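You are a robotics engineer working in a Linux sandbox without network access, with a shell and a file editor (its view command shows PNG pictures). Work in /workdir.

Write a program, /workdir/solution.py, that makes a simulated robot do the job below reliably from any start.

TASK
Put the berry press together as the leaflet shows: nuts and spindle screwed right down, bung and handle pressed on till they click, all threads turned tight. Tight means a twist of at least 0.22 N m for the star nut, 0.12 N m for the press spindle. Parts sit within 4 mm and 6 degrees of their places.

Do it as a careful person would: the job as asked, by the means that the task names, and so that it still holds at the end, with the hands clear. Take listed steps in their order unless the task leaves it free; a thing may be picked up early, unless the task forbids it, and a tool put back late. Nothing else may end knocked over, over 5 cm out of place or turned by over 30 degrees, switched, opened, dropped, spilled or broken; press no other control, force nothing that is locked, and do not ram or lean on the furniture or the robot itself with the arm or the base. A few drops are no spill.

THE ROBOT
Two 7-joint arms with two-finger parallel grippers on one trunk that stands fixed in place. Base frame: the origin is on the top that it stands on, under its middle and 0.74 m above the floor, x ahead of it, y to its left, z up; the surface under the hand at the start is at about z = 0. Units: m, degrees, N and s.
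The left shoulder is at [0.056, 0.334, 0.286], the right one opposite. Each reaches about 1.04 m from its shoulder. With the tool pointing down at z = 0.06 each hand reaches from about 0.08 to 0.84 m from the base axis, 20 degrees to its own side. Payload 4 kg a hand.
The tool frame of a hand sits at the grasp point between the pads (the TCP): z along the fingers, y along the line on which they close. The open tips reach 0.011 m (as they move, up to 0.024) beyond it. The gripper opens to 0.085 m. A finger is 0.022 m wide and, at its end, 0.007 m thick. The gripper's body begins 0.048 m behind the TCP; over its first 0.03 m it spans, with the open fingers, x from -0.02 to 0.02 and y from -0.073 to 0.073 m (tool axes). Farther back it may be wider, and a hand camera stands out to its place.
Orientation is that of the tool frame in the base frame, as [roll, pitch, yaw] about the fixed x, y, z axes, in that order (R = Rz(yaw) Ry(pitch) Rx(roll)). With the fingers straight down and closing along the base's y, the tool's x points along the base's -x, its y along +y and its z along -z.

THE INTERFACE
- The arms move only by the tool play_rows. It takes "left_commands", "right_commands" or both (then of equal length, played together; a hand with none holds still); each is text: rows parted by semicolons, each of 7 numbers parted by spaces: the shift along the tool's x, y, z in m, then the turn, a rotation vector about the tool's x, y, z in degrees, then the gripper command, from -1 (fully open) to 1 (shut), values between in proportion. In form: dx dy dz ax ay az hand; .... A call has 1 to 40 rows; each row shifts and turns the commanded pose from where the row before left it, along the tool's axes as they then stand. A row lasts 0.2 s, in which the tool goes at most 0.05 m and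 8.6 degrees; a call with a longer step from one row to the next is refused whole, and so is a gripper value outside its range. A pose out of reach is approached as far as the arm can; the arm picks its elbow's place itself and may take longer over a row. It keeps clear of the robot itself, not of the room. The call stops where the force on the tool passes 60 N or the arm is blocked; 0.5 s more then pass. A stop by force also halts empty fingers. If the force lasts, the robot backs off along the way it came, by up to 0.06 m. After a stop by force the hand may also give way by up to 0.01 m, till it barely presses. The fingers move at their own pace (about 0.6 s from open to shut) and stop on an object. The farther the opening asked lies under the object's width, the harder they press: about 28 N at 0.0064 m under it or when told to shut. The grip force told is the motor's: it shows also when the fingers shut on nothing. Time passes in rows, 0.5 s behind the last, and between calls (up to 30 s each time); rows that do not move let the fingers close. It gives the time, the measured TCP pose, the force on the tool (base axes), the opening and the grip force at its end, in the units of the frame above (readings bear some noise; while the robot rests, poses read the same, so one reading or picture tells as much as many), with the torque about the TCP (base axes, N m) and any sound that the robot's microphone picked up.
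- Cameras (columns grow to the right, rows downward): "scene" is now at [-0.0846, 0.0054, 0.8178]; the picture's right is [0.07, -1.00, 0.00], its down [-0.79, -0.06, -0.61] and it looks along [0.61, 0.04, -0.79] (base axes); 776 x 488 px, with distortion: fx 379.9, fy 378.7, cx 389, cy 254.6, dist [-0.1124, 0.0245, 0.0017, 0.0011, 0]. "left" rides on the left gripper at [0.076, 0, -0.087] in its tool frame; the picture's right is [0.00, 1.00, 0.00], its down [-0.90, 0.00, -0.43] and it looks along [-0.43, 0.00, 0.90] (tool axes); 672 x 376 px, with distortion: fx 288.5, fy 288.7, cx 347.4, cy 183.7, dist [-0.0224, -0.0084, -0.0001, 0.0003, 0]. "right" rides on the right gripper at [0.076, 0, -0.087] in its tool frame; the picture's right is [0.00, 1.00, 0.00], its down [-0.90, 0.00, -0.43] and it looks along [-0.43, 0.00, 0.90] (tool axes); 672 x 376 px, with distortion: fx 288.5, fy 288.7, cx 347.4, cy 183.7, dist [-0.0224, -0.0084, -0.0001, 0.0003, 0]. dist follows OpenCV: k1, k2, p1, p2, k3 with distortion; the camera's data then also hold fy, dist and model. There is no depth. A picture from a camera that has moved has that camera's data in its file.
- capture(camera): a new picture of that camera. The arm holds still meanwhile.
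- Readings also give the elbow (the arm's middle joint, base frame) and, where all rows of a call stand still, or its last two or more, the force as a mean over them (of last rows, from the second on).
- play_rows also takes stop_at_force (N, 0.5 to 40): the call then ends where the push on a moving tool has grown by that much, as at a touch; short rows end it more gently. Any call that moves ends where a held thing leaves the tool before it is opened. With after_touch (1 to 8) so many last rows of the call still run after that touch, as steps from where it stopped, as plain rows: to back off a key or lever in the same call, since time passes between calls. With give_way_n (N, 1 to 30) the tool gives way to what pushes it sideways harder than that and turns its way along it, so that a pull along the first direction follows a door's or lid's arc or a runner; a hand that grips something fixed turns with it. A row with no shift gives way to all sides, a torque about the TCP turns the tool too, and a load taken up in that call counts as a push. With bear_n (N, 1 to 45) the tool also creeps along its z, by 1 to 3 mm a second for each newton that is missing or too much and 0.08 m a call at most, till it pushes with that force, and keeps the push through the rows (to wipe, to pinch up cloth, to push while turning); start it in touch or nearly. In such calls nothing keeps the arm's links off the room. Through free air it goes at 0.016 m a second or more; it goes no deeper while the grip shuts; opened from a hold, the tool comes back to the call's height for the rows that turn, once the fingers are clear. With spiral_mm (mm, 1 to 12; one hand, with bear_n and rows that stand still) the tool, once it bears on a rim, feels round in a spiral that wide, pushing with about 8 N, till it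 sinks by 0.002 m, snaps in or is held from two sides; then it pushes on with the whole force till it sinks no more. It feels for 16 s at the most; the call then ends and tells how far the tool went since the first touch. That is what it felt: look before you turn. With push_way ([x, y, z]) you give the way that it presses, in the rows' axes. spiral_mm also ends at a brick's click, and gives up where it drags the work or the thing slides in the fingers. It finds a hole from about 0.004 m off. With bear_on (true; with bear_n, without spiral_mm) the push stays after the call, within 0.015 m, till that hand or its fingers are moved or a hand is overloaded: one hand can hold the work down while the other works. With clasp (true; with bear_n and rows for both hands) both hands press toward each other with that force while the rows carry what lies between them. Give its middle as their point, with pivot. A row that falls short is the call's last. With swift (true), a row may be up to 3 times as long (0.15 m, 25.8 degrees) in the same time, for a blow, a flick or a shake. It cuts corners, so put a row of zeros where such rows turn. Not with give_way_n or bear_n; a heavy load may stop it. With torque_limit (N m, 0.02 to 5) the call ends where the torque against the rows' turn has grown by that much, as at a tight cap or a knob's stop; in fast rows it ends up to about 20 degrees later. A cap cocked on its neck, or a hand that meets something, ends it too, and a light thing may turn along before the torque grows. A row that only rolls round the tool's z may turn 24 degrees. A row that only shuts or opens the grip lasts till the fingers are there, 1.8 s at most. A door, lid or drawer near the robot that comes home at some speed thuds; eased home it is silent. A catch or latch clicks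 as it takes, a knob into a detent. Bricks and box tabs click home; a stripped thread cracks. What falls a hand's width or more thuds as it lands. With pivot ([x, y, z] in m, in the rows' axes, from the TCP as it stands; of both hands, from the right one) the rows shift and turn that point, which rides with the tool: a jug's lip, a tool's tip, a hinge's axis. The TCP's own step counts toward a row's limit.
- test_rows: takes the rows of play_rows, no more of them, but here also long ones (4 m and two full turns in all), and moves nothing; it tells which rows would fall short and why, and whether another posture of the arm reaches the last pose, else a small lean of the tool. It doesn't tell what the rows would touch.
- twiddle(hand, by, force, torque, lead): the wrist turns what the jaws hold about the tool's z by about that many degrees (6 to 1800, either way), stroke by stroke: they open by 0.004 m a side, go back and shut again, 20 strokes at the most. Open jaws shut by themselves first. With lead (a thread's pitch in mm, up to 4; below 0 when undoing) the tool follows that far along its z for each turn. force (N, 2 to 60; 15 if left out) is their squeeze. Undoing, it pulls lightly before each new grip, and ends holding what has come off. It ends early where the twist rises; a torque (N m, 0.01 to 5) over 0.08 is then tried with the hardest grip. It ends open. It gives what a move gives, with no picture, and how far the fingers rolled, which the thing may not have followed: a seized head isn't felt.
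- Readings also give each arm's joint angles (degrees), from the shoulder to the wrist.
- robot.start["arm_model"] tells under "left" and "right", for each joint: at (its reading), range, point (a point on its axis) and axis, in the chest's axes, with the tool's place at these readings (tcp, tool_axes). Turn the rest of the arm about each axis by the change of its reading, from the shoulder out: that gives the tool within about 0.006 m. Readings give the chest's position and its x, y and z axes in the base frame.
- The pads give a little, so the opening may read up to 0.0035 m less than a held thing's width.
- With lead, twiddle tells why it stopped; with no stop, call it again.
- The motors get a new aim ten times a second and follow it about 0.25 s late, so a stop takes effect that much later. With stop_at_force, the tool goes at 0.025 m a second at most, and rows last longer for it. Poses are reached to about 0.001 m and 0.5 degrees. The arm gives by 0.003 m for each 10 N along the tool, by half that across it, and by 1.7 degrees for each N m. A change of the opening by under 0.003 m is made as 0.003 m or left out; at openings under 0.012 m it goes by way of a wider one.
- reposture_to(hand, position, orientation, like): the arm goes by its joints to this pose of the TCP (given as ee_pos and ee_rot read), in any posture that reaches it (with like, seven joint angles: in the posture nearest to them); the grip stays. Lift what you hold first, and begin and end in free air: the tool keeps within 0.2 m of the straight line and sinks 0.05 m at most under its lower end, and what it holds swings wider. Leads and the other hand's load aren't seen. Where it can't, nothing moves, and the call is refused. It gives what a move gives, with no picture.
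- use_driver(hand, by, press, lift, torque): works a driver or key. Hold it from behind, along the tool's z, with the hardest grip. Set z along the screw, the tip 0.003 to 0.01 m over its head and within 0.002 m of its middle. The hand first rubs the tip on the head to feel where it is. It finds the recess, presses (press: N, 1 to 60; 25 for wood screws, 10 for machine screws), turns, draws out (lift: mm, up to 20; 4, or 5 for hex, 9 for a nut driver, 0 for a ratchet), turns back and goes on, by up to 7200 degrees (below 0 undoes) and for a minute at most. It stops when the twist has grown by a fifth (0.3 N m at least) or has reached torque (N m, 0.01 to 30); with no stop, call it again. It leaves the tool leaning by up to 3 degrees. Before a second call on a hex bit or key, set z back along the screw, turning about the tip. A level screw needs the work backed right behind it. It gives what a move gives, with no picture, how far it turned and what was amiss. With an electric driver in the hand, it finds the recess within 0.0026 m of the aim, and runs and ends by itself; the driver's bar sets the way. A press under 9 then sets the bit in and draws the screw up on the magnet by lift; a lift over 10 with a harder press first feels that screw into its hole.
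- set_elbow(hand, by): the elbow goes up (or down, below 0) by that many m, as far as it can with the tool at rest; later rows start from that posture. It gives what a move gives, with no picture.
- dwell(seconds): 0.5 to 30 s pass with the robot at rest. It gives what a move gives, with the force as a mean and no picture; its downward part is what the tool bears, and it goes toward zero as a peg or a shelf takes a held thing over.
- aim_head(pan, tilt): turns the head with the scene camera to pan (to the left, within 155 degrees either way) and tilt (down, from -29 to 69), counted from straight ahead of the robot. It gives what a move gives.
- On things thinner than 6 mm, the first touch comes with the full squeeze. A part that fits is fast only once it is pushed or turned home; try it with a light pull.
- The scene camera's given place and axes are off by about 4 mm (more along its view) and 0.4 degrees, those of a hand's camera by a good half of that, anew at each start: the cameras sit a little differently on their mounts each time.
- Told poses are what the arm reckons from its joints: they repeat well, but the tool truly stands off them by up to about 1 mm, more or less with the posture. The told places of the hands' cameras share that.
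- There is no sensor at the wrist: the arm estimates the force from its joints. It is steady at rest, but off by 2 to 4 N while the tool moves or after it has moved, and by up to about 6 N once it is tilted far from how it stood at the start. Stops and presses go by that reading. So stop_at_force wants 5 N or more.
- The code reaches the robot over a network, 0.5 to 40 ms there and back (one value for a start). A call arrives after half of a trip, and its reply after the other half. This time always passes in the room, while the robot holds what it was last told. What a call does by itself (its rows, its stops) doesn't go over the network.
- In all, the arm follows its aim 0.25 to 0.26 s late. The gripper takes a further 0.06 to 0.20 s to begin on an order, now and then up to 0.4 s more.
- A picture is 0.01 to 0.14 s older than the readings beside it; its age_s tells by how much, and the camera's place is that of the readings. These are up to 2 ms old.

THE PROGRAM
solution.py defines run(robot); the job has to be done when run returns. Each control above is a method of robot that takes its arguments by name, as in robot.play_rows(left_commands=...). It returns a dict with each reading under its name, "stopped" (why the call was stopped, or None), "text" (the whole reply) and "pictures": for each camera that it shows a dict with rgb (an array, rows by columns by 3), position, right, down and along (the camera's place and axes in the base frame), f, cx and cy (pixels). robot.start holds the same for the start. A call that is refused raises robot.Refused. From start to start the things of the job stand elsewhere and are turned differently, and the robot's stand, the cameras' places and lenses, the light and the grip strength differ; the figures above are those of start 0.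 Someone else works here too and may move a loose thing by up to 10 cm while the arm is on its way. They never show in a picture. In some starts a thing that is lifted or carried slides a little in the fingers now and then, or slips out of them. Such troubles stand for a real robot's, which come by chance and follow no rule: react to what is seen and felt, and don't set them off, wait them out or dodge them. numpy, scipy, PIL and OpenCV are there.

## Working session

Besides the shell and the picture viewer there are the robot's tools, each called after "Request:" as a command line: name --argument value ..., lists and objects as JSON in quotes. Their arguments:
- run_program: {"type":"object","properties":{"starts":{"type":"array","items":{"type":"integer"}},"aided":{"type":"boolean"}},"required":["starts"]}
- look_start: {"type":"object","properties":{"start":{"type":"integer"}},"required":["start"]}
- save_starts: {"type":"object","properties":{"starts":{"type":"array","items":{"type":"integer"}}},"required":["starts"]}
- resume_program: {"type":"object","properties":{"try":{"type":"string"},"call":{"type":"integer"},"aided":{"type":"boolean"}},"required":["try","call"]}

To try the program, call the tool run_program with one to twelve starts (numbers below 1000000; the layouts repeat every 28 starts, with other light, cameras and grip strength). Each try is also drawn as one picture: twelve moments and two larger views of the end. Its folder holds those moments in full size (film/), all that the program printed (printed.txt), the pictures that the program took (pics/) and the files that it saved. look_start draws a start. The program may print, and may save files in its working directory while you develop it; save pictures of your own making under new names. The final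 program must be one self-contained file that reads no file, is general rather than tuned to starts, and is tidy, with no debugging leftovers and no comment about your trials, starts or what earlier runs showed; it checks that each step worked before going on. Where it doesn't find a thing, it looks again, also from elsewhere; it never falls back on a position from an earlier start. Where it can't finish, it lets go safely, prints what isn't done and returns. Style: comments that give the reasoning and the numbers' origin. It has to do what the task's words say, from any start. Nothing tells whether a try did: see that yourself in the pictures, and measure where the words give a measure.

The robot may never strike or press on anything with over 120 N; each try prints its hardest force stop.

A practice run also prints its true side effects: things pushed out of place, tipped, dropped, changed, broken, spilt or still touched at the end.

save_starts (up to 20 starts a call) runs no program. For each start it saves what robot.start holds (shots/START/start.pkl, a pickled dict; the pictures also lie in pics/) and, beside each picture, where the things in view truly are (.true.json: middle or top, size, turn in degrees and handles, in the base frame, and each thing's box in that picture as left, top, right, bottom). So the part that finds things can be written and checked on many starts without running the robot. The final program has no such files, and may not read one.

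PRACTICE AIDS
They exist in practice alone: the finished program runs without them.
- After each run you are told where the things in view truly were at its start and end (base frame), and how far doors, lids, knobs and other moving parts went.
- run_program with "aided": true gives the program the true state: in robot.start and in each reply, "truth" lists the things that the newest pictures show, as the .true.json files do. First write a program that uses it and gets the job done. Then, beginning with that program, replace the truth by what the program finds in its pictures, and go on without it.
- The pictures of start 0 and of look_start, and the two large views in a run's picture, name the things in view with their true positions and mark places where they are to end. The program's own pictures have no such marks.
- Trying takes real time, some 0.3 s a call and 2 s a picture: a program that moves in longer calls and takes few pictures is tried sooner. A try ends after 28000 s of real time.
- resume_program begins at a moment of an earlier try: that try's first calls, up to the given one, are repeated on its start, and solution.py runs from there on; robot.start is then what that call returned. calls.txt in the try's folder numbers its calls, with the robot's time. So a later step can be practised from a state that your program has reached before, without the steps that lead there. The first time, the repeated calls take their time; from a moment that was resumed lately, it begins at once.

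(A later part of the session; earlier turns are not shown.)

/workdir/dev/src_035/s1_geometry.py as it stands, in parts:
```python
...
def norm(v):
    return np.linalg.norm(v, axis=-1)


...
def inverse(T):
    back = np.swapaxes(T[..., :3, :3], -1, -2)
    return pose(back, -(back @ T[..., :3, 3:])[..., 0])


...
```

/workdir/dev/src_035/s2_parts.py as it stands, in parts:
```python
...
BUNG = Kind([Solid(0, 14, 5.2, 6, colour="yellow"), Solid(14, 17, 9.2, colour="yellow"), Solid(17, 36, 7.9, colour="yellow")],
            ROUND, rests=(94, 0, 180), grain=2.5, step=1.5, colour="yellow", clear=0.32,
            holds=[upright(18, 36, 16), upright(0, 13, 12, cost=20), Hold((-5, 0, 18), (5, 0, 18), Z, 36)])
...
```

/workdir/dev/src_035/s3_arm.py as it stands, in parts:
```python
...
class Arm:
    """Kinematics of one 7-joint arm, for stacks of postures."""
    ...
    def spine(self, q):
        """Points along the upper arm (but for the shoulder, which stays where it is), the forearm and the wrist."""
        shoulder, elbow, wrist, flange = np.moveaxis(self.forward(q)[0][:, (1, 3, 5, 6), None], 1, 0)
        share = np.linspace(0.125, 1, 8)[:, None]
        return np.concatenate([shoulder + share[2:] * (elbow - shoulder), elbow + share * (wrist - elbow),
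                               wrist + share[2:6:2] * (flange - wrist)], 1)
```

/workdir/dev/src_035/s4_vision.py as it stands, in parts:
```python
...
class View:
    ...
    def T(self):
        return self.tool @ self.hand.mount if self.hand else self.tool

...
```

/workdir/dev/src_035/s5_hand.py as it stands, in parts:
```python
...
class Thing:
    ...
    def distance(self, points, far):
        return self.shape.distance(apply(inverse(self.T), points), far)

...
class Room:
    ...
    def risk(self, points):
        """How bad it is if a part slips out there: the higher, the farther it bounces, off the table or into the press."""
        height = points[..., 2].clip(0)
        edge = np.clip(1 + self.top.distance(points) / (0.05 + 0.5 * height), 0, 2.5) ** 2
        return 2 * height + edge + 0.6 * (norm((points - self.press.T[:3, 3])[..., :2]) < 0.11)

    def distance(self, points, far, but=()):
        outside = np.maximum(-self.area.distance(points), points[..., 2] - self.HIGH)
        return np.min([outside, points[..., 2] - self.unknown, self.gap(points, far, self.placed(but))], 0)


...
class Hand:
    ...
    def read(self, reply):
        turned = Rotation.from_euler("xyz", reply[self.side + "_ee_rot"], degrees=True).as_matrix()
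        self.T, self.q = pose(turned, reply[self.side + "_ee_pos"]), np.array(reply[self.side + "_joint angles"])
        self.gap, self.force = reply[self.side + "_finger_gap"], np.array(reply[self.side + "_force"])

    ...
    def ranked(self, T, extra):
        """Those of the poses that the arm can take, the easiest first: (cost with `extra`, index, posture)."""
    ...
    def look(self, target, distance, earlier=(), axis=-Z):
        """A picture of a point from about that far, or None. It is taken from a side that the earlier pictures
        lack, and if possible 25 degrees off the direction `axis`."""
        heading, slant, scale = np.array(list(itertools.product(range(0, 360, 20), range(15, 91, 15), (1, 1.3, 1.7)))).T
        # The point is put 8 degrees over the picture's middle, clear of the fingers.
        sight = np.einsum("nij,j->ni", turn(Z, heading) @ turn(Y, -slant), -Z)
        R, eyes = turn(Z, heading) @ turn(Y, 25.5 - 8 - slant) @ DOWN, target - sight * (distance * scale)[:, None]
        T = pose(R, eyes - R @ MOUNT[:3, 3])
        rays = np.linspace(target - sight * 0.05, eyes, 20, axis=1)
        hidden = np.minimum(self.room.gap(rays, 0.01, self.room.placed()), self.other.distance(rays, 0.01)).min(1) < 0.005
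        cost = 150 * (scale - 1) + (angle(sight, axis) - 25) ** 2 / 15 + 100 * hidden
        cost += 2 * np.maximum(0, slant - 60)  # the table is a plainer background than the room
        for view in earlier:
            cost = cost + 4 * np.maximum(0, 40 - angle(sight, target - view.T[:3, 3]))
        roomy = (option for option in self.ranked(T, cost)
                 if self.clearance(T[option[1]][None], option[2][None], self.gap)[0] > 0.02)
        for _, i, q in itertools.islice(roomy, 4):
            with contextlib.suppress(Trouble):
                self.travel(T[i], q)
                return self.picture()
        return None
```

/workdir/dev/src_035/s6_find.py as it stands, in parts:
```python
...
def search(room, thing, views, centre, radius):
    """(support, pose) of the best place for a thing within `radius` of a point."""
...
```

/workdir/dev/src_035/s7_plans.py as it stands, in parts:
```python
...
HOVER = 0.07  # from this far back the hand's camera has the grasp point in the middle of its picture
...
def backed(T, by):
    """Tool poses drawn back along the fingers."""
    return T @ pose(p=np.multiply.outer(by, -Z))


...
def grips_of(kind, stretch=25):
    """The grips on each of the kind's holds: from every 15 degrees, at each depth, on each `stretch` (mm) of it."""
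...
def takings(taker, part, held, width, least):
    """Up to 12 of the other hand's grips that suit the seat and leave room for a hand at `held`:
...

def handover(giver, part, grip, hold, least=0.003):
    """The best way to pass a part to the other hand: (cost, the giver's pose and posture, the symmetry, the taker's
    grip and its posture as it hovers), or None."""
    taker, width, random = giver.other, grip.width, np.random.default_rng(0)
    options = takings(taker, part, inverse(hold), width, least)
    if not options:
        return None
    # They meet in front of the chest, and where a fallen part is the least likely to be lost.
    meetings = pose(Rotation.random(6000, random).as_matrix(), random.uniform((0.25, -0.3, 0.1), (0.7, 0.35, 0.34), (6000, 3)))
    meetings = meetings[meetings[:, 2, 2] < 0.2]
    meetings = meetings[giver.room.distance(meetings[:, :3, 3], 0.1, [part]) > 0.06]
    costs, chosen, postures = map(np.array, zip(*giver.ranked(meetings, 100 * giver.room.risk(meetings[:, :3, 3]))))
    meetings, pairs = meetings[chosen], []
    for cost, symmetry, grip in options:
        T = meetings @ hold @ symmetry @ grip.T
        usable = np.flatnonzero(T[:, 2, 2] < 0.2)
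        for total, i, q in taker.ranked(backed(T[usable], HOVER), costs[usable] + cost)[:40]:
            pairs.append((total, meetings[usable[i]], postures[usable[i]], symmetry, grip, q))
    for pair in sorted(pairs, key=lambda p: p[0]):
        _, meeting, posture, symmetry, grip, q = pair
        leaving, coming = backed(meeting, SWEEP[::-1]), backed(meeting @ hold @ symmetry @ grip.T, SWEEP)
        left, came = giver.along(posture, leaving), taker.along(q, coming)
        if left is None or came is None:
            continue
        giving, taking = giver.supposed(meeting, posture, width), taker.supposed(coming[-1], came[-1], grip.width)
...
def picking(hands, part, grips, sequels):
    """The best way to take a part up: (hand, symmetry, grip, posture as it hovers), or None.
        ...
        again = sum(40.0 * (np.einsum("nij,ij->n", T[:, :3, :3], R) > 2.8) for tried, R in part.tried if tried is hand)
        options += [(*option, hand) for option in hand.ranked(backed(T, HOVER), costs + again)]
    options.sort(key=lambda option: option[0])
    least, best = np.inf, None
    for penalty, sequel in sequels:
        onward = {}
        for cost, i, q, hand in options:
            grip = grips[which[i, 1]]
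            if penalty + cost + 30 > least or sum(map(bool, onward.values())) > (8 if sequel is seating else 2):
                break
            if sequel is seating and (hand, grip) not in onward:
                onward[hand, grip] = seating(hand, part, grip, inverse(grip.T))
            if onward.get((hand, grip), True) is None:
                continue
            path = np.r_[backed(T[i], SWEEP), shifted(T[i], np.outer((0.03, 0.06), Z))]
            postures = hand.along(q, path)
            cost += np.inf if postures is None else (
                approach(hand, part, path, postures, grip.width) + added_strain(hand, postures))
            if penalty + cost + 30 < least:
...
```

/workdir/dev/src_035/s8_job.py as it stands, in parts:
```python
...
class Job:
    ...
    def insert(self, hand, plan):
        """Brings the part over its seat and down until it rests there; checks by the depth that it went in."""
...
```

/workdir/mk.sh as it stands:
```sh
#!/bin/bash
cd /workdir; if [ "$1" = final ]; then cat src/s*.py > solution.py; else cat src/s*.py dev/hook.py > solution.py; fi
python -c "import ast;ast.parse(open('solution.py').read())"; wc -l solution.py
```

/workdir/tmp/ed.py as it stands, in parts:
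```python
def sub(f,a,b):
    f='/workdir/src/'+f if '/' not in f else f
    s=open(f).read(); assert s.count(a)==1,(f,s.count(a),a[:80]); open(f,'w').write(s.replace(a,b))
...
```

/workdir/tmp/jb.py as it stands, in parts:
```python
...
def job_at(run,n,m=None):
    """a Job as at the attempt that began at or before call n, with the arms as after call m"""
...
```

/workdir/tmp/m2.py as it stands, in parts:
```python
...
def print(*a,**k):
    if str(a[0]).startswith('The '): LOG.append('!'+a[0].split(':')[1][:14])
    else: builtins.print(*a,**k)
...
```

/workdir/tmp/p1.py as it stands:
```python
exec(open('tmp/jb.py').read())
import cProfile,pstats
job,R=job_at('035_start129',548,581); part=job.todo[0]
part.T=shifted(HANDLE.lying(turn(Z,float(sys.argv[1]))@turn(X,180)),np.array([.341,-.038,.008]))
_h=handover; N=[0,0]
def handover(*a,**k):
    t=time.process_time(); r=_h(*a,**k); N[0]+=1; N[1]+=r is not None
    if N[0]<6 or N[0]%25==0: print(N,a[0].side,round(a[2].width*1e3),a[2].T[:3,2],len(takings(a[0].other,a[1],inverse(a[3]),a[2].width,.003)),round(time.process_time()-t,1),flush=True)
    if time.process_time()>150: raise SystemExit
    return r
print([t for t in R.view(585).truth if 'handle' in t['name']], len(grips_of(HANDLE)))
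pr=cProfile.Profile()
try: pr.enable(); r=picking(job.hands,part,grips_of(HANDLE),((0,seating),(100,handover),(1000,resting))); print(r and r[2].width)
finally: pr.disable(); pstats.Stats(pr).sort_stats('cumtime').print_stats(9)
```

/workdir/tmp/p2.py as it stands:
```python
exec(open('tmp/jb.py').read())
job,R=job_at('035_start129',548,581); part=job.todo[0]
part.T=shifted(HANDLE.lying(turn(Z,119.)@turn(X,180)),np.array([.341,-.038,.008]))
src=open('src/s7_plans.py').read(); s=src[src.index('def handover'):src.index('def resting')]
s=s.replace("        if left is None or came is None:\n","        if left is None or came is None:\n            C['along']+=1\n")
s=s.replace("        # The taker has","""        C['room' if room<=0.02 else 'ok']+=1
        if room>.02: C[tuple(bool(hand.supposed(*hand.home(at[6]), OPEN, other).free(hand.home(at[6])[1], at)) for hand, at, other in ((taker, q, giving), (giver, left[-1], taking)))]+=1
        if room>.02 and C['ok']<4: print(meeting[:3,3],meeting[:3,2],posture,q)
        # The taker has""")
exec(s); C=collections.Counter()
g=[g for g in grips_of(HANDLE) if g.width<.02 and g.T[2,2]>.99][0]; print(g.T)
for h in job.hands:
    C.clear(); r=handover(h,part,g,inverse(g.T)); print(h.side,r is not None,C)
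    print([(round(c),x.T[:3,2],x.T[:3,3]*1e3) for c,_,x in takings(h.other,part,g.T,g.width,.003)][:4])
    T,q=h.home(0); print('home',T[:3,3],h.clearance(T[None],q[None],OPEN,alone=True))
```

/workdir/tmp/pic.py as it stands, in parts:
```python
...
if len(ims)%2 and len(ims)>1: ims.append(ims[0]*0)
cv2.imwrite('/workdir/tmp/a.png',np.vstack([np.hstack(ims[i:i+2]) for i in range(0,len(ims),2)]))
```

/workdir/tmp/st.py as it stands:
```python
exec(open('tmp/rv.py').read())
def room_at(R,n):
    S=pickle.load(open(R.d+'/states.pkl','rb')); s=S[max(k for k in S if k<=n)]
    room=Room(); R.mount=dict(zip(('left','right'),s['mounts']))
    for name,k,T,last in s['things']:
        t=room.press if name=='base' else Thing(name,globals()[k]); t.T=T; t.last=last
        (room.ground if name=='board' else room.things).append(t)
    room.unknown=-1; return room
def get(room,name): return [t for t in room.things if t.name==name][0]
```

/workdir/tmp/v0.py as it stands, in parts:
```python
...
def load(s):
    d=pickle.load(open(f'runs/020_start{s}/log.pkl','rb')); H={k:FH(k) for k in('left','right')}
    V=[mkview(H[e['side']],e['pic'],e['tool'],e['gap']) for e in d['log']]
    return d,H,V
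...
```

```bash
cd /workdir; export OMP_NUM_THREADS=1 OPENBLAS_NUM_THREADS=1; python - <<'E'
import sys; sys.path.insert(0,'/workdir/tmp')
from ed import *
sub('s7_plans.py','''def handover(giver, part''','''def roomy(hand, part, T, extra):
    """As Hand.ranked, but without the poses in which the arm or wrist would come within 30 mm of anything but the part."""
    options, far = hand.ranked(T, extra), Arm.RADIUS + 0.03
    if not options:
        return []
    _, chosen, postures = map(np.array, zip(*options))
    points = np.concatenate([hand.arm.spine(postures), backed(T[chosen], 0.1)[:, None, :3, 3]], 1)
    return list(itertools.compress(options, hand.room.distance(points, far, [part]).min(1) >= far))


def handover(giver, part''')
sub('s7_plans.py',"zip(*giver.ranked(meetings, 100 * giver.room.risk(meetings[:, :3, 3]))))","zip(*roomy(giver, part, meetings, 100 * giver.room.risk(meetings[:, :3, 3]))))")
sub('s7_plans.py',"in taker.ranked(backed(T[usable], HOVER), costs[usable] + cost)[:40]:","in roomy(taker, part, backed(T[usable], HOVER), costs[usable] + cost)[:20]:")
sub('s7_plans.py','''            if penalty + cost + 30 > least or sum(map(bool, onward.values())) > (8 if sequel is seating else 2):
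                break
''','''            # Seatings are quickly planned; of the other sequels, a few good ones or some dozens in vain are enough.
            good = sum(map(bool, onward.values()))
            if penalty + cost + 30 > least or (good > 8 if sequel is seating else good > 2 or len(onward) > 40):
                break
''')
s=open('src/s5_hand.py').read().replace("roomy = (option","clear = (option").replace("islice(roomy, 4)","islice(clear, 4)"); open('src/s5_hand.py','w').write(s)
E
python tmp/p2.py 2>&1 | grep Counter; python tmp/p1.py 119 2>&1 | cut -c1-150 | grep -v '^$' | head -12
```

```text
left False Counter({'room': 48, 'ok': 45, (False, True): 45, 'along': 12})
right False Counter({'along': 60, 'ok': 33, (True, False): 21, (False, False): 12, 'room': 12})
[{'name': 'press handle', 'centre': [0.341, -0.038, 0.021], 'size': [0.104, 0.024, 0.024], 'yaw': 119.0, 'tilt': 180, 'foot_top_z': [0.009, 0.033]}] 4
[1, 0] left 16 [-0.  0.  1.] 12 2.4
[2, 0] left 16 [0. 0. 1.] 12 1.6
[3, 0] left 16 [-0.  0.  1.] 12 1.8
[4, 0] left 16 [0. 0. 1.] 12 1.6
[5, 0] left 16 [0.   0.17 0.98] 12 2.8
[25, 2] left 16 [-0.  0.  1.] 12 1.8
0.016
         39760184 function calls (39750094 primitive calls) in 59.639 seconds
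   Ordered by: cumulative time
   List reduced from 266 to 9 due to restriction <9>
   ncalls  tottime  percall  cumtime  percall filename:lineno(function)
```

```bash
cd /workdir; export OMP_NUM_THREADS=1 OPENBLAS_NUM_THREADS=1; cat > tmp/d1.py <<'E'
import glob,re,pickle,numpy as np,os,sys
np.set_printoptions(precision=0,suppress=True)
tot=0
for d in sorted(glob.glob(sys.argv[1] if len(sys.argv)>1 else 'runs/0[23][0-9]_start*')):
    if not os.path.exists(d+'/rec.pkl') or not os.path.exists(d+'/log.txt'): continue
    L=open(d+'/log.txt').read().splitlines()
    if not any('survey' in l for l in L[:3]): continue
    tot+=1; rec=None; name=None
    for l in L:
        if 'ATTEMPT' in l: name=l.split('ATTEMPT ')[1]
        if 'TROUBLE' in l and 'left the fingers' in l:
            rec=rec or pickle.load(open(d+'/rec.pkl','rb')); n=int(re.search(r'# *(\d+)',l)[1]); nm,k,r=rec[n]
            side=k.get('hand') or ('left' if 'left_commands' in k else 'right' if 'right_commands' in k else min(('left','right'),key=lambda s:r[s+'_finger_gap']))
            p=np.array(r[side+'_ee_pos']); press=None; land=None
            for j in range(n,min(n+60,len(rec))):
                if isinstance(rec[j][2],dict):
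                    for t in rec[j][2].get('truth') or []:
                        if 'base' in t['name'] and 'centre' in t: press=np.array(t['centre'])
                        if name.split()[-1] in t['name'] and rec[j][0]=='capture' and land is None and 'centre' in t and j>n+2: land=t
            print(d[5:],name,l.split('in ')[1].split(' :')[0],'at',p*1e3,'press dist',None if press is None else round(np.linalg.norm((p-press)[:2])*1e3),'landed',land and (np.array(land['centre'])*1e3,land['tilt']))
print(tot)
E
python tmp/d1.py | cut -c1-170
```

```text
026_start7 bung put_down at [663. -17.  74.] press dist 214 landed (array([ 724.,   90., -730.]), 93)
027_start4 bung pass_over at [484. 216. 268.] press dist 223 landed (array([498., 194.,  10.]), 93)
028_start10 yoke attempt at [740. 260.  69.] press dist 267 landed (array([755., 273.,  20.]), 0)
028_start14 ram insert at [370. -61. 220.] press dist 210 landed (array([360., -64.,  55.]), 0)
029_start18 bung pass_over at [607. 184. 283.] press dist 131 landed (array([778., 323.,  18.]), 93)
029_start19 spindle attempt at [697. 478.  56.] press dist 459 landed (array([717., 467.,  15.]), 91)
029_start20 ram insert at [ 496. -258.  209.] press dist 300 landed (array([ 494., -281.,   55.]), 0)
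033_start23 ram attempt at [ 463. -276.  132.] press dist 296 landed (array([ 461., -275.,   55.]), 0)
033_start27 ram attempt at [310.  18. 134.] press dist 241 landed (array([308.,  20.,  55.]), 0)
033_start27 handle insert at [434.  14. 273.] press dist 124 landed (array([480., -47.,  12.]), 90)
035_start129 sleeve attempt at [589. 299. 198.] press dist 215 landed (array([589., 300.,  75.]), 0)
035_start129 handle insert at [413. -52. 177.] press dist 179 landed (array([409.,  20.,  12.]), 180)
035_start160 bung attempt at [631. 405.  98.] press dist 391 landed (array([650., 395.,  27.]), 180)
035_start160 ram insert at [ 489. -176.  276.] press dist 219 landed (array([ 457., -193.,   55.]), 0)
035_start160 ram attempt at [ 457. -194.  145.] press dist 238 landed (array([ 462., -194.,   55.]), 0)
51
```

```bash
cd /workdir; ./mk.sh; cp -r src dev/src_036
```

```text
2056 solution.py
```

Request:
run_program --starts '[168,199,229,259,288,317]' --aided true

```text
start 168: the program ran to its end; ended at 1318 s after 446 calls; force stops 0; side effects: none; picture: runs/036_start168/film.png
truly, at the start (base frame, m): berry press base middle [0.462, 0.033, 0.089], turned 97.0 degrees; drain plate middle [0.643, -0.177, 0.024], turned -88.0 degrees; press basket middle [0.682, -0.336, 0.052], turned -51.0 degrees; wooden ram middle [0.43, -0.251, 0.055], turned -146.0 degrees; press yoke middle [0.528, 0.319, 0.02], turned 97.0 degrees; spacer sleeve middle [0.436, 0.231, 0.075], turned 95.0 degrees; spacer sleeve middle [0.43, 0.3, 0.075], turned 95.0 degrees; star nut middle [0.635, 0.249, 0.02], turned 95.0 degrees; star nut middle [0.661, 0.323, 0.02], turned -131.0 degrees; press spindle middle [0.434, 0.421, 0.021], turned -64.0 degrees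; press handle middle [0.554, 0.483, 0.021], turned -34.0 degrees; outlet bung middle [0.583, 0.365, 0.018], turned 51.0 degrees; berry press leaflet middle [0.202, -0.041, 0.133], turned 101.0 degrees; press parts board middle [0.538, -0.266, 0.005], turned 96.0 degrees; press fittings board middle [0.526, 0.349, 0.02], turned 95.0 degrees
truly, at the end (base frame, m): berry press base middle [0.462, 0.033, 0.089], turned 97.0 degrees; drain plate middle [0.444, 0.031, 0.037], turned -80.0 degrees; press basket middle [0.444, 0.031, 0.071], turned -45.0 degrees; wooden ram middle [0.445, 0.03, 0.098], turned -120.0 degrees; press yoke middle [0.445, 0.031, 0.161], turned 97.0 degrees; spacer sleeve middle [0.456, -0.054, 0.084], turned 79.0 degrees; spacer sleeve middle [0.434, 0.115, 0.084], turned 93.0 degrees; star nut middle [0.433, 0.116, 0.177], turned 57.0 degrees; star nut middle [0.455, -0.053, 0.177], turned -165.0 degrees; press spindle middle [0.445, 0.031, 0.19], turned 130.0 degrees; press handle middle [0.445, 0.031, 0.234], turned -82.0 degrees; outlet bung middle [0.52, 0.041, 0.046], turned 148.0 degrees; citrus press lever middle [0.19, 0.702, 0.386], turned to 80.0 degrees (shut 80.0, open 0.0)
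truly, parts that move: citrus press lever turns from 80 (shut) to 0 (open) degrees: 80 at the start, 80 to 80 on the way, 80 at the end
The spindle: it doesn't lie as it was seen before.
The press is put together.

start 199: the program ran to its end; ended at 1640 s after 606 calls; force stops 0; side effects: none; picture: runs/036_start199/film.png
truly, at the start (base frame, m): berry press base middle [0.517, -0.007, 0.089], turned 88.0 degrees; drain plate middle [0.593, -0.24, 0.024], turned 38.0 degrees; press basket middle [0.619, -0.397, 0.052], turned 92.0 degrees; wooden ram middle [0.44, -0.261, 0.055], turned 65.0 degrees; press yoke middle [0.497, 0.288, 0.02], turned 101.0 degrees; spacer sleeve middle [0.41, 0.194, 0.075], turned 99.0 degrees; spacer sleeve middle [0.399, 0.263, 0.075], turned 99.0 degrees; star nut middle [0.589, 0.222, 0.02], turned -32.0 degrees; star nut middle [0.62, 0.344, 0.02], turned -152.0 degrees; press spindle middle [0.367, 0.381, 0.021], turned 164.0 degrees; press handle middle [0.474, 0.434, 0.021], turned -171.0 degrees; outlet bung middle [0.56, 0.366, 0.018], turned 102.0 degrees; press fittings board middle [0.492, 0.318, 0.02], turned 99.0 degrees; berry press leaflet middle [0.172, -0.037, 0.133], turned 90.0 degrees; press parts board middle [0.485, -0.315, 0.005], turned 90.0 degrees
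truly, at the end (base frame, m): berry press base middle [0.517, -0.007, 0.089], turned 88.0 degrees; drain plate middle [0.499, -0.007, 0.037], turned 87.0 degrees; press basket middle [0.499, -0.007, 0.071], turned 100.0 degrees; wooden ram middle [0.498, -0.006, 0.098], turned 85.0 degrees; press yoke middle [0.498, -0.007, 0.161], turned 87.0 degrees; spacer sleeve middle [0.495, -0.091, 0.084], turned 65.0 degrees; spacer sleeve middle [0.502, 0.079, 0.084], turned 84.0 degrees; star nut middle [0.502, 0.078, 0.177], turned 179.0 degrees; star nut middle [0.495, -0.092, 0.177], turned 178.0 degrees; press spindle middle [0.498, -0.007, 0.19], turned -176.0 degrees; press handle middle [0.498, -0.007, 0.234], turned 88.0 degrees; outlet bung middle [0.575, -0.01, 0.046], turned 153.0 degrees; citrus press lever middle [0.14, 0.652, 0.386], turned to 80.0 degrees (shut 80.0, open 0.0)
truly, parts that move: citrus press lever turns from 80 (shut) to 0 (open) degrees: 80 at the start, 80 to 80 on the way, 80 at the end
The bung: no grip on it suits its seat.
The bung: no grip on it suits its seat.
The press is put together.

start 229: the program ran to its end; ended at 1496 s after 510 calls; force stops 0; side effects: none; picture: runs/036_start229/film.png
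truly, at the start (base frame, m): berry press base middle [0.533, 0.077, 0.089], turned -22.0 degrees; drain plate middle [0.44, -0.159, 0.024], turned 141.0 degrees; press basket middle [0.333, -0.247, 0.052], turned 49.0 degrees; wooden ram middle [0.271, -0.074, 0.055], turned 124.0 degrees; press yoke middle [0.746, 0.273, 0.02], turned 45.0 degrees; spacer sleeve middle [0.619, 0.291, 0.075], turned 43.0 degrees; spacer sleeve middle [0.67, 0.339, 0.075], turned 43.0 degrees; star nut middle [0.744, 0.166, 0.02], turned 104.0 degrees; star nut middle [0.788, 0.216, 0.02], turned 42.0 degrees; press spindle middle [0.738, 0.414, 0.021], turned -30.0 degrees; press handle middle [0.854, 0.375, 0.021], turned 133.0 degrees; outlet bung middle [0.842, 0.235, 0.018], turned 104.0 degrees; berry press leaflet middle [0.29, 0.231, 0.133], turned 53.0 degrees; press parts board middle [0.336, -0.151, 0.005], turned 49.0 degrees
truly, at the end (base frame, m): berry press base middle [0.533, 0.077, 0.089], turned -22.0 degrees; drain plate middle [0.54, 0.095, 0.037], turned 136.0 degrees; press basket middle [0.54, 0.095, 0.071], turned 57.0 degrees; wooden ram middle [0.54, 0.094, 0.098], turned 162.0 degrees; press yoke middle [0.54, 0.094, 0.161], turned -22.0 degrees; spacer sleeve middle [0.619, 0.063, 0.084], turned 25.0 degrees; spacer sleeve middle [0.461, 0.126, 0.084], turned 10.0 degrees; star nut middle [0.461, 0.126, 0.177], turned -44.0 degrees; star nut middle [0.619, 0.062, 0.177], turned 12.0 degrees; press spindle middle [0.54, 0.094, 0.19], turned 80.0 degrees; press handle middle [0.54, 0.094, 0.234], turned -23.0 degrees; outlet bung middle [0.511, 0.024, 0.046], turned 151.0 degrees
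truly, parts that move: citrus press lever turns from 80 (shut) to 0 (open) degrees: 80 at the start, 80 to 80 on the way, 80 at the end
The spindle: it doesn't lie as it was seen before.
The press is put together.

start 259: the program ran to its end; ended at 1904 s after 740 calls; force stops 0; side effects: none; picture: runs/036_start259/film.png
truly, at the start (base frame, m): berry press base middle [0.49, 0.108, 0.089], turned 49.0 degrees; drain plate middle [0.433, -0.137, 0.024], turned 45.0 degrees; press basket middle [0.325, -0.248, 0.052], turned -84.0 degrees; wooden ram middle [0.26, -0.1, 0.055], turned 41.0 degrees; press yoke middle [0.718, 0.274, 0.02], turned 48.0 degrees; spacer sleeve middle [0.59, 0.285, 0.075], turned 46.0 degrees; spacer sleeve middle [0.638, 0.336, 0.075], turned 46.0 degrees; star nut middle [0.755, 0.153, 0.02], turned -55.0 degrees; star nut middle [0.797, 0.231, 0.02], turned -20.0 degrees; press spindle middle [0.686, 0.359, 0.021], turned -179.0 degrees; press handle middle [0.889, 0.366, 0.02], turned -118.0 degrees; outlet bung middle [0.865, 0.225, 0.018], turned -127.0 degrees; berry press leaflet middle [0.326, 0.308, 0.133], turned 56.0 degrees; press parts board middle [0.332, -0.141, 0.005], turned 45.0 degrees; press fittings board middle [0.738, 0.296, 0.02], turned 46.0 degrees
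truly, at the end (base frame, m): berry press base middle [0.488, 0.108, 0.089], turned 49.0 degrees; drain plate middle [0.474, 0.12, 0.037], turned 67.0 degrees; press basket middle [0.474, 0.121, 0.071], turned -45.0 degrees; wooden ram middle [0.473, 0.121, 0.098], turned 79.0 degrees; press yoke middle [0.475, 0.12, 0.161], turned 49.0 degrees; spacer sleeve middle [0.531, 0.184, 0.084], turned 33.0 degrees; spacer sleeve middle [0.419, 0.056, 0.084], turned 3.0 degrees; star nut middle [0.53, 0.184, 0.177], turned -98.0 degrees; star nut middle [0.418, 0.056, 0.177], turned -39.0 degrees; press spindle middle [0.475, 0.12, 0.19], turned 45.0 degrees; press handle middle [0.475, 0.12, 0.234], turned -131.0 degrees; outlet bung middle [0.532, 0.07, 0.046], turned -6.0 degrees
truly, parts that move: citrus press lever turns from 80 (shut) to 0 (open) degrees: 80 at the start, 80 to 80 on the way, 80 at the end
The bung: it doesn't lie as it was seen before.
The bung: no grip on it suits its seat.
The bung: the fingers have closed to 0 mm, not 12.
The bung: no grip on it suits its seat.
The spindle: it doesn't lie as it was seen before.
The press is put together.

start 288: the program ran to its end; ended at 1419 s after 513 calls; force stops 0; side effects: none; picture: runs/036_start288/film.png
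truly, at the start (base frame, m): berry press base middle [0.505, 0.101, 0.089], turned 47.0 degrees; drain plate middle [0.479, -0.171, 0.024], turned -90.0 degrees; press basket middle [0.322, -0.237, 0.052], turned 45.0 degrees; wooden ram middle [0.203, -0.105, 0.055], turned 129.0 degrees; press yoke middle [0.718, 0.27, 0.02], turned 46.0 degrees; spacer sleeve middle [0.591, 0.286, 0.075], turned 44.0 degrees; spacer sleeve middle [0.641, 0.335, 0.075], turned 44.0 degrees; star nut middle [0.784, 0.092, 0.011], turned -170.0 degrees; star nut middle [0.779, 0.238, 0.02], turned 6.0 degrees; press spindle middle [0.678, 0.402, 0.021], turned 50.0 degrees; press handle middle [0.819, 0.4, 0.021], turned 100.0 degrees; outlet bung middle [0.835, 0.3, 0.018], turned -83.0 degrees; press parts board middle [0.332, -0.141, 0.005], turned 45.0 degrees; berry press leaflet middle [0.279, 0.204, 0.133], turned 47.0 degrees; press fittings board middle [0.739, 0.291, 0.02], turned 44.0 degrees
truly, at the end (base frame, m): berry press base middle [0.505, 0.101, 0.089], turned 47.0 degrees; drain plate middle [0.491, 0.114, 0.037], turned -65.0 degrees; press basket middle [0.491, 0.114, 0.071], turned 82.0 degrees; wooden ram middle [0.491, 0.114, 0.098], turned 176.0 degrees; press yoke middle [0.491, 0.114, 0.161], turned 47.0 degrees; spacer sleeve middle [0.549, 0.175, 0.084], turned 34.0 degrees; spacer sleeve middle [0.433, 0.052, 0.084], turned 6.0 degrees; star nut middle [0.433, 0.051, 0.177], turned 20.0 degrees; star nut middle [0.549, 0.176, 0.177], turned -37.0 degrees; press spindle middle [0.491, 0.114, 0.19], turned 154.0 degrees; press handle middle [0.491, 0.114, 0.234], turned 47.0 degrees; outlet bung middle [0.547, 0.061, 0.046], turned 89.0 degrees
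truly, parts that move: citrus press lever turns from 80 (shut) to 0 (open) degrees: 80 at the start, 80 to 80 on the way, 80 at the end
The bung: it has slid in the fingers.
The spindle: it doesn't lie as it was seen before.
The press is put together.

start 317: the program ran to its end; ended at 1454 s after 518 calls; force stops 0; side effects: none; picture: runs/036_start317/film.png
truly, at the start (base frame, m): berry press base middle [0.548, 0.062, 0.089], turned 124.0 degrees; drain plate middle [0.487, -0.179, 0.024], turned -37.0 degrees; press basket middle [0.287, -0.209, 0.052], turned 21.0 degrees; wooden ram middle [0.319, -0.046, 0.055], turned -146.0 degrees; press yoke middle [0.744, 0.256, 0.02], turned 50.0 degrees; spacer sleeve middle [0.616, 0.263, 0.075], turned 48.0 degrees; spacer sleeve middle [0.663, 0.316, 0.075], turned 48.0 degrees; star nut middle [0.766, 0.13, 0.02], turned 48.0 degrees; star nut middle [0.785, 0.221, 0.02], turned -159.0 degrees; press spindle middle [0.731, 0.402, 0.021], turned -32.0 degrees; press handle middle [0.825, 0.413, 0.021], turned 29.0 degrees; outlet bung middle [0.878, 0.292, 0.018], turned -43.0 degrees; berry press leaflet middle [0.246, 0.182, 0.133], turned 47.0 degrees; press parts board middle [0.332, -0.141, 0.005], turned 45.0 degrees; press fittings board middle [0.764, 0.279, 0.02], turned 48.0 degrees
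truly, at the end (base frame, m): berry press base middle [0.548, 0.062, 0.089], turned 124.0 degrees; drain plate middle [0.533, 0.051, 0.037], turned -16.0 degrees; press basket middle [0.533, 0.052, 0.071], turned 45.0 degrees; wooden ram middle [0.533, 0.051, 0.098], turned -121.0 degrees; press yoke middle [0.533, 0.051, 0.161], turned -56.0 degrees; spacer sleeve middle [0.484, 0.121, 0.084], turned 42.0 degrees; spacer sleeve middle [0.581, -0.019, 0.084], turned 18.0 degrees; star nut middle [0.581, -0.019, 0.177], turned 35.0 degrees; star nut middle [0.485, 0.121, 0.177], turned 160.0 degrees; press spindle middle [0.533, 0.051, 0.19], turned -145.0 degrees; press handle middle [0.533, 0.051, 0.234], turned 124.0 degrees; outlet bung middle [0.596, 0.095, 0.046], turned -20.0 degrees
truly, parts that move: citrus press lever turns from 80 (shut) to 0 (open) degrees: 80 at the start, 80 to 80 on the way, 80 at the end
The spindle: it doesn't lie as it was seen before.
The press is put together.
```

```bash
cd /workdir; for s in 199 259; do sed -n '/ATTEMPT bung/,/DONE bung/p' runs/036_start$s/log.txt | grep -E "pick|TROUBLE|pass_over|put_down|HELD2|closed|inserted" | cut -c1-135 | head -34; echo; done
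```

```text
[   117 # 61 c  72]   pick bung ('left', 36, array([-16.1,  -0. ,  18. ]), array([1., 0., 0.]), 'lean', 4)
[   165 # 70 c  73]   closed left 36.3 of 36
[   169 # 73 c  73]   put_down
[   186 # 80 c  77]   pick bung ('left', 36, array([  1. , -16.6,  18. ]), array([-0.,  1.,  0.]), 'lean', 4)
[   198 # 87 c  78]   closed left 36.9 of 36
[   202 # 90 c  78]   put_down
[   215 # 96 c  81]   pick bung ('left', 16, array([-17.9,   0. ,  30. ]), array([1., 0., 0.]), 'lean', 4)
[   231 #103 c  82]   closed left 16.4 of 16
[   235 #106 c  82]   put_down
[   249 #112 c  86]   pick bung ('right', 36, array([  1. , -16.6,  18. ]), array([0., 1., 0.]), 'lean', 4)
[   272 #124 c  86]   closed right 36.0 of 36
[   276 #127 c  86]   put_down
[   290 #133 c  87] TROUBLE in attempt : no grip on it suits its seat
[   290 #133 c  90]   pick bung ('right', 16, array([-19.7,   0. ,  24.7]), array([1. , 0. , 0.3]), 'lean', 11)
[   306 #140 c  91]   closed right 16.7 of 16
[   310 #143 c  91]   put_down
[   323 #149 c  95]   pick bung ('right', 16, array([-19.7,   0. ,  24.7]), array([1. , 0. , 0.3]), 'lean', 11)
[   335 #156 c  95]   closed right 16.4 of 16
[   339 #159 c  96]   put_down
[   352 #165 c  99]   pick bung ('right', 16, array([20.4,  0. , 30. ]), array([-1.,  0., -0.]), 'lean', 4)
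[   372 #172 c 100]   closed right 16.4 of 16
[   376 #175 c 100]   put_down
[   390 #181 c 104]   pick bung ('right', 36, array([  1. , -16.6,  18. ]), array([-0.,  1.,  0.]), 'lean', 4)
[   406 #188 c 104]   closed right 36.3 of 36
[   410 #191 c 104]   put_down
[   423 #197 c 104] TROUBLE in attempt : no grip on it suits its seat
[   423 #197 c 108]   pick bung ('right', 36, array([ 1. , 16.6, 18. ]), array([ 0., -1.,  0.]), 'lean', 4)
[   436 #204 c 109]   closed right 36.0 of 36
[   440 #207 c 109]   put_down
[   453 #213 c 113]   pick bung ('right', 36, array([ -4.5, -20.1,  18. ]), array([0.5, 0.9, 0. ]), 'lean', 30)
[   466 #220 c 113]   closed right 36.0 of 36
[   470 #223 c 113]   put_down
[   485 #229 c 117]   pick bung ('left', 12, array([-21.6,   0. ,   4.5]), array([ 1. ,  0. , -0.3]), 'lean', 21)
[   507 #240 c 118]   closed left 12.1 of 12

[   266 #111 c  90]   pick bung ('left', 36, array([ 2. , 19.1, 18. ]), array([-0., -1.,  0.]), 'lean', 20)
[   285 #118 c  90]   closed left 35.9 of 36
[   289 #121 c  90]   put_down
[   308 #129 c  94]   pick bung ('left', 36, array([-16.1,   0. ,  18. ]), array([ 1., -0.,  0.]), 'lean', 4)
[   314 #133 c  95] TROUBLE in confirm : it doesn't lie as it was seen before
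[   314 #133 c  99]   pick bung ('left', 16, array([-17.9,   0. ,  30. ]), array([1., 0., 0.]), 'lean', 4)
[   331 #140 c  99]   closed left 16.5 of 16
[   335 #143 c  99]   put_down
[   348 #149 c 103]   pick bung ('left', 36, array([-16.1,  -0. ,  18. ]), array([1., 0., 0.]), 'lean', 4)
[   365 #157 c 103]   closed left 35.9 of 36
[   369 #160 c 104]   put_down
[   383 #166 c 108]   pick bung ('right', 16, array([17.9,  0. , 30. ]), array([-1.,  0., -0.]), 'lean', 4)
[   407 #178 c 108]   closed right 16.5 of 16
[   411 #181 c 108]   put_down
[   424 #187 c 112]   pick bung ('right', 36, array([-16.1,  -0. ,  18. ]), array([1., 0., 0.]), 'lean', 4)
[   439 #194 c 112]   closed right 36.5 of 36
[   443 #197 c 113]   put_down
[   456 #203 c 113] TROUBLE in attempt : no grip on it suits its seat
[   456 #203 c 119]   pick bung ('right', 12, array([-15.,   0.,  -0.]), array([1., 0., 0.]), 'lean', 4)
[   476 #211 c 120] TROUBLE in close_on : the fingers have closed to 0 mm, not 12
[   494 #223 c 125]   pick bung ('right', 36, array([10.7, 11.7, 18. ]), array([-0.7, -0.7,  0. ]), 'lean', 6)
[   509 #230 c 125]   closed right 36.7 of 36
[   513 #233 c 125]   put_down
[   527 #239 c 129]   pick bung ('right', 16, array([-21.6,   0. ,  25.5]), array([1. , 0. , 0.3]), 'lean', 15)
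[   543 #247 c 130]   closed right 16.7 of 16
[   547 #250 c 130]   put_down
[   560 #256 c 134]   pick bung ('right', 36, array([16.1,  0. , 18. ]), array([-1.,  0.,  0.]), 'lean', 4)
[   578 #263 c 134]   closed right 36.5 of 36
[   581 #266 c 134]   put_down
[   594 #272 c 138]   pick bung ('left', 16, array([-19.7,   0. ,  24.7]), array([1. , 0. , 0.3]), 'lean', 11)
[   620 #285 c 139]   closed left 16.5 of 16
[   624 #288 c 139]   put_down
[   638 #294 c 139] TROUBLE in attempt : no grip on it suits its seat
[   638 #294 c 144]   pick bung ('left', 12, array([-17.4,   0. ,   4.7]), array([ 1. ,  0. , -0.3]), 'lean', 19)
```

```bash
cd /workdir; export OMP_NUM_THREADS=1 OPENBLAS_NUM_THREADS=1; cat > tmp/p3.py <<'E'
exec(open('tmp/jb.py').read())
job,R=job_at('036_start199',61); part=job.todo[0]
_h=handover
def handover(*a,**k):
    t=time.process_time(); r=_h(*a,**k)
    print(a[0].side,round(a[2].width*1e3),a[2].T[:3,2],a[2].T[:3,3]*1e3,len(takings(a[0].other,a[1],inverse(a[3]),a[2].width,.003)),r is not None,round(time.process_time()-t,1),flush=True)
    return r
r=picking(job.hands,part,grips_of(BUNG),((0,seating),(100,handover),(1000,resting))); print(r[2].width)
E
python tmp/p3.py | cut -c1-120 | awk 'NR<8 || NR>36'
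```

```text
left 36 [1. 0. 0.] [-16.11  -0.    18.  ] 0 False 0.4
left 36 [-1.  0.  0.] [16.11  0.   18.  ] 0 False 0.1
left 36 [0.87 0.5  0.  ] [-13.39  -8.31  18.  ] 0 False 0.1
left 36 [-0.87 -0.5   0.  ] [13.39  8.31 18.  ] 0 False 0.1
left 36 [ 0.87 -0.5   0.  ] [-13.39   8.31  18.  ] 0 False 0.1
left 36 [-0.87  0.5   0.  ] [13.39 -8.31 18.  ] 0 False 0.1
left 36 [0.5  0.87 0.  ] [ -7.31 -14.39  18.  ] 0 False 0.1
left 36 [ 0.87 -0.5   0.  ] [-10.05  15.62  18.  ] 0 False 0.1
left 36 [-0.87  0.5   0.  ] [ 10.05 -15.62  18.  ] 0 False 0.1
left 36 [-0.71  0.71  0.  ] [ 10.51 -13.51  18.  ] 0 False 0.1
left 36 [ 0.71 -0.71  0.  ] [-10.51  13.51  18.  ] 0 False 0.1
left 36 [0.71 0.71 0.  ] [-10.51 -13.51  18.  ] 0 False 0.1
0.036000000000000004
```

```bash
cd /workdir; export OMP_NUM_THREADS=1 OPENBLAS_NUM_THREADS=1; python - <<'E'
import sys; sys.path.insert(0,'/workdir/tmp')
from ed import *
sub('s7_plans.py','''            # Seatings are quickly planned; of the other sequels, a few good ones or some dozens in vain are enough.
            good = sum(map(bool, onward.values()))
            if penalty + cost + 30 > least or (good > 8 if sequel is seating else good > 2 or len(onward) > 40):
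                break
''','''            if penalty + cost + 30 > least or sum(map(bool, onward.values())) > (8 if sequel is seating else 2):
                break
''')
E
python tmp/p3.py | cut -c1-120 | tail -5; sed -n '/ATTEMPT bung/,/DONE bung/p' runs/036_start259/log.txt | grep -B7 -A5 -E "closed to 0|TROUBLE in confirm" | cut -c1-150 | tail -32; grep -B2 -A7 -h "TROUBLE in confirm" runs/036_start{168,229,288,317}/log.txt | grep -E "search|confirm s|pick" | cut -c1-140
```

```text
left 36 [-0.71 -0.71  0.  ] [ 7.56 18.46 18.  ] 0 False 0.1
left 36 [0.71 0.71 0.  ] [ -7.56 -18.46  18.  ] 0 False 0.1
left 36 [-0.26 -0.97  0.  ] [-0.81 20.27 18.  ] 0 False 0.1
left 36 [0.26 0.97 0.  ] [  0.81 -20.27  18.  ] 0 False 0.1
0.036000000000000004
[   285 #118 c  90]   closed left 35.9 of 36
[   289 #121 c  90]   held bung 1.16  vs grip d [ 1.2 -0.1  0.9] r [-0.2  0.   0.3] mid [867.1 224.7  75.6] tilt 94 err [ 0.1 -0.3 -1.4]
[   289 #121 c  90]   put_down
[   297 #126 c  91]   held bung 1.16  vs grip d [ 1.1 -0.2  0.8] r [-0.2  0.   0.2] mid [351.2  -4.5  87.5] tilt 94 err [ 0.2  0.5 -1.5]
[   305 #127 c  91]     play_rows {'stop_at_force': 7} ['stopped in row 37 (left hand): the force on the '] p [350.9  -6.1  36.8] F [-0.6  0.8  1.1] g
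[   308 #129 c  94]   pick bung ('left', 36, array([-16.1,   0. ,  18. ]), array([ 1., -0.,  0.]), 'lean', 4)
[   314 #133 c  95]   search bung r0.04 n1 -> 1.34 mid [351.  -14.   17.2] tilt 94 err [ 1.   0.  -0.8]
[   314 #133 c  95] TROUBLE in confirm : it doesn't lie as it was seen before
[   314 #133 c  95] ATTEMPT bung
[   314 #133 c  99]   pick bung ('left', 16, array([-17.9,   0. ,  30. ]), array([1., 0., 0.]), 'lean', 4)
[   326 #137 c  99]   search bung r0.01 n1 -> 1.33 mid [351.3 -13.9  17.1] tilt 94 err [ 1.3  0.1 -0.9]
[   326 #137 c  99]   confirm bung 1.33 d [0.3 0.1 0. ] r [-0.  -0.   0.3] mid [351.3 -13.9  17.2] tilt 94 err [ 1.3  0.1 -0.8]
[   331 #140 c  99]   closed left 16.5 of 16
--
[   445 #200 c 113]   held bung 1.15  vs grip d [-0.6  0.4 -0.4] r [ 0.5  0.  -0.3] mid [351.2  -5.1  87. ] tilt 94 err [ 0.2  0.9 -0. ]
[   453 #201 c 113]     play_rows {'stop_at_force': 7} ['stopped in row 37 (right hand): the force on the'] p [347.7  -3.8  34.1] F [-1.   2.1 -0.3] g
[   456 #203 c 113] TROUBLE in attempt : no grip on it suits its seat
[   456 #203 c 113] ATTEMPT bung
[   456 #203 c 119]   pick bung ('right', 12, array([-15.,   0.,  -0.]), array([1., 0., 0.]), 'lean', 4)
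[   471 #208 c 120]   search bung r0.01 n1 -> 1.36 mid [349.4  -5.2  17.1] tilt 94 err [ 0.4  0.8 -0.9]
[   471 #208 c 120]   confirm bung 1.36 d [-1.6 -0.3  0.1] r [-0.  -0.1 -0.5] mid [349.5  -5.2  17.2] tilt 94 err [ 0.5  0.8 -0.8]
[   476 #211 c 120] TROUBLE in close_on : the fingers have closed to 0 mm, not 12
[   478 #213 c 120] ATTEMPT bung
[   478 #213 c 120]   locate
[   494 #223 c 121]   search bung r0.16 n3 -> 1.12 mid [284.3  -8.4  17. ] tilt 94 err [-0.7  0.6 -1. ]
[   494 #223 c 125]   pick bung ('right', 36, array([10.7, 11.7, 18. ]), array([-0.7, -0.7,  0. ]), 'lean', 6)
[   504 #227 c 125]   search bung r0.01 n1 -> 1.23 mid [284.8  -8.5  17.2] tilt 94 err [-0.2  0.5 -0.8]
[   997 #343 c 112]   pick spindle ('left', 29, array([-10.3,   0. ,  68. ]), array([1., 0., 0.]), 'lean', 8)
[  1004 #347 c 112]   search spindle r0.04 n1 -> 0.78 mid [438.  426.   20.2] tilt 82 err [ 0.   3.  -0.8]
[  1019 #356 c 114]   search spindle r0.18 n3 -> 0.95 mid [438.1 426.1  20.3] tilt 82 err [ 0.1  3.1 -0.7]
[  1019 #356 c 116]   pick spindle ('left', 29, array([14.3,  0. , 68. ]), array([-1.,  0., -0.]), 'lean', 13)
[  1026 #360 c 116]   search spindle r0.01 n1 -> 0.59 mid [439.  426.5  20.2] tilt 82 err [ 1.   3.5 -0.8]
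[  1026 #360 c 116]   confirm spindle 0.77 d [-0.4 -0.1  0. ] r [-0.  -0.  -0.1] mid [437.9 426.   20.5] tilt 82 err [-0.1  3.  -0.5]
[  1087 #382 c 138]   pick spindle ('left', 12, array([-21.6,   0. ,   9.5]), array([ 1. ,  0. , -0.3]), 'lean', 7)
[  1102 #386 c 139]   search spindle r0.04 n1 -> 0.51 mid [746.8 429.7  20.2] tilt 82 err [-1.2  1.7 -0.8]
[  1125 #395 c 140]   search spindle r0.18 n3 -> 0.79 mid [746.5 429.4  20.4] tilt 82 err [-1.5  1.4 -0.6]
[  1136 #399 c 141]   search spindle r0.02 n3 -> 0.91 mid [746.9 429.2  20.3] tilt 82 err [-1.1  1.2 -0.7]
[  1136 #399 c 156]   pick spindle ('left', 29, array([19.8,  0. , 68. ]), array([-1.,  0., -0.]), 'lean', 13)
[  1169 #403 c 156]   search spindle r0.01 n1 -> 0.84 mid [746.1 429.1  20.2] tilt 82 err [-1.9  1.1 -0.8]
[  1169 #403 c 156]   confirm spindle 0.86 d [-0.7 -0.  -0.1] r [ 0.  -0.   0.8] mid [746.2 429.2  20.3] tilt 82 err [-1.8  1.2 -0.7]
[  1050 #385 c 138]   pick spindle ('left', 12, array([20.5,  0. ,  7. ]), array([-1.,  0., -0.]), 'lean', 8)
[  1065 #391 c 139]   search spindle r0.01 n1 -> 0.80 mid [678.8 397.2  20.2] tilt 82 err [-1.2 -2.8 -0.8]
[  1085 #401 c 140]   search spindle r0.18 n3 -> 0.84 mid [679.3 397.1  19.8] tilt 82 err [-0.7 -2.9 -1.2]
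[  1085 #401 c 142]   pick spindle None
[  1085 #401 c 147]   pick spindle ('left', 12, array([-21.6,   0. ,   9.5]), array([ 1. ,  0. , -0.3]), 'lean', 7)
[  1099 #405 c 148]   search spindle r0.01 n1 -> 0.71 mid [679.6 398.2  20.2] tilt 82 err [-0.4 -1.8 -0.8]
[  1099 #405 c 148]   confirm spindle 0.72 d [ 0.1  0.8 -0.2] r [ 0.1 -0.1  0.6] mid [679.2 398.   19.5] tilt 82 err [-0.8 -2.  -1.5]
[  1087 #394 c 127]   pick spindle ('left', 29, array([-17.3,   0. ,  73.9]), array([ 1. ,  0. , -0.3]), 'lean', 21)
[  1095 #399 c 128]   search spindle r0.04 n1 -> 0.64 mid [740.1 416.   20.2] tilt 82 err [-1.9 -0.  -0.8]
[  1116 #408 c 129]   search spindle r0.18 n3 -> 0.96 mid [740.6 417.1  20.1] tilt 82 err [-1.4  1.1 -0.9]
[  1116 #408 c 138]   pick spindle ('left', 12, array([19.8,  0. , 37.3]), array([-1. ,  0. , -0.3]), 'lean', 7)
[  1129 #412 c 138]   search spindle r0.01 n1 -> 1.18 mid [739.9 416.8  20.2] tilt 82 err [-2.1  0.8 -0.8]
[  1129 #412 c 138]   confirm spindle 1.24 d [-0.5 -0.4 -0. ] r [-0.3 -0.3 -0.6] mid [740.3 416.8  20.2] tilt 82 err [-1.7  0.8 -0.8]
```

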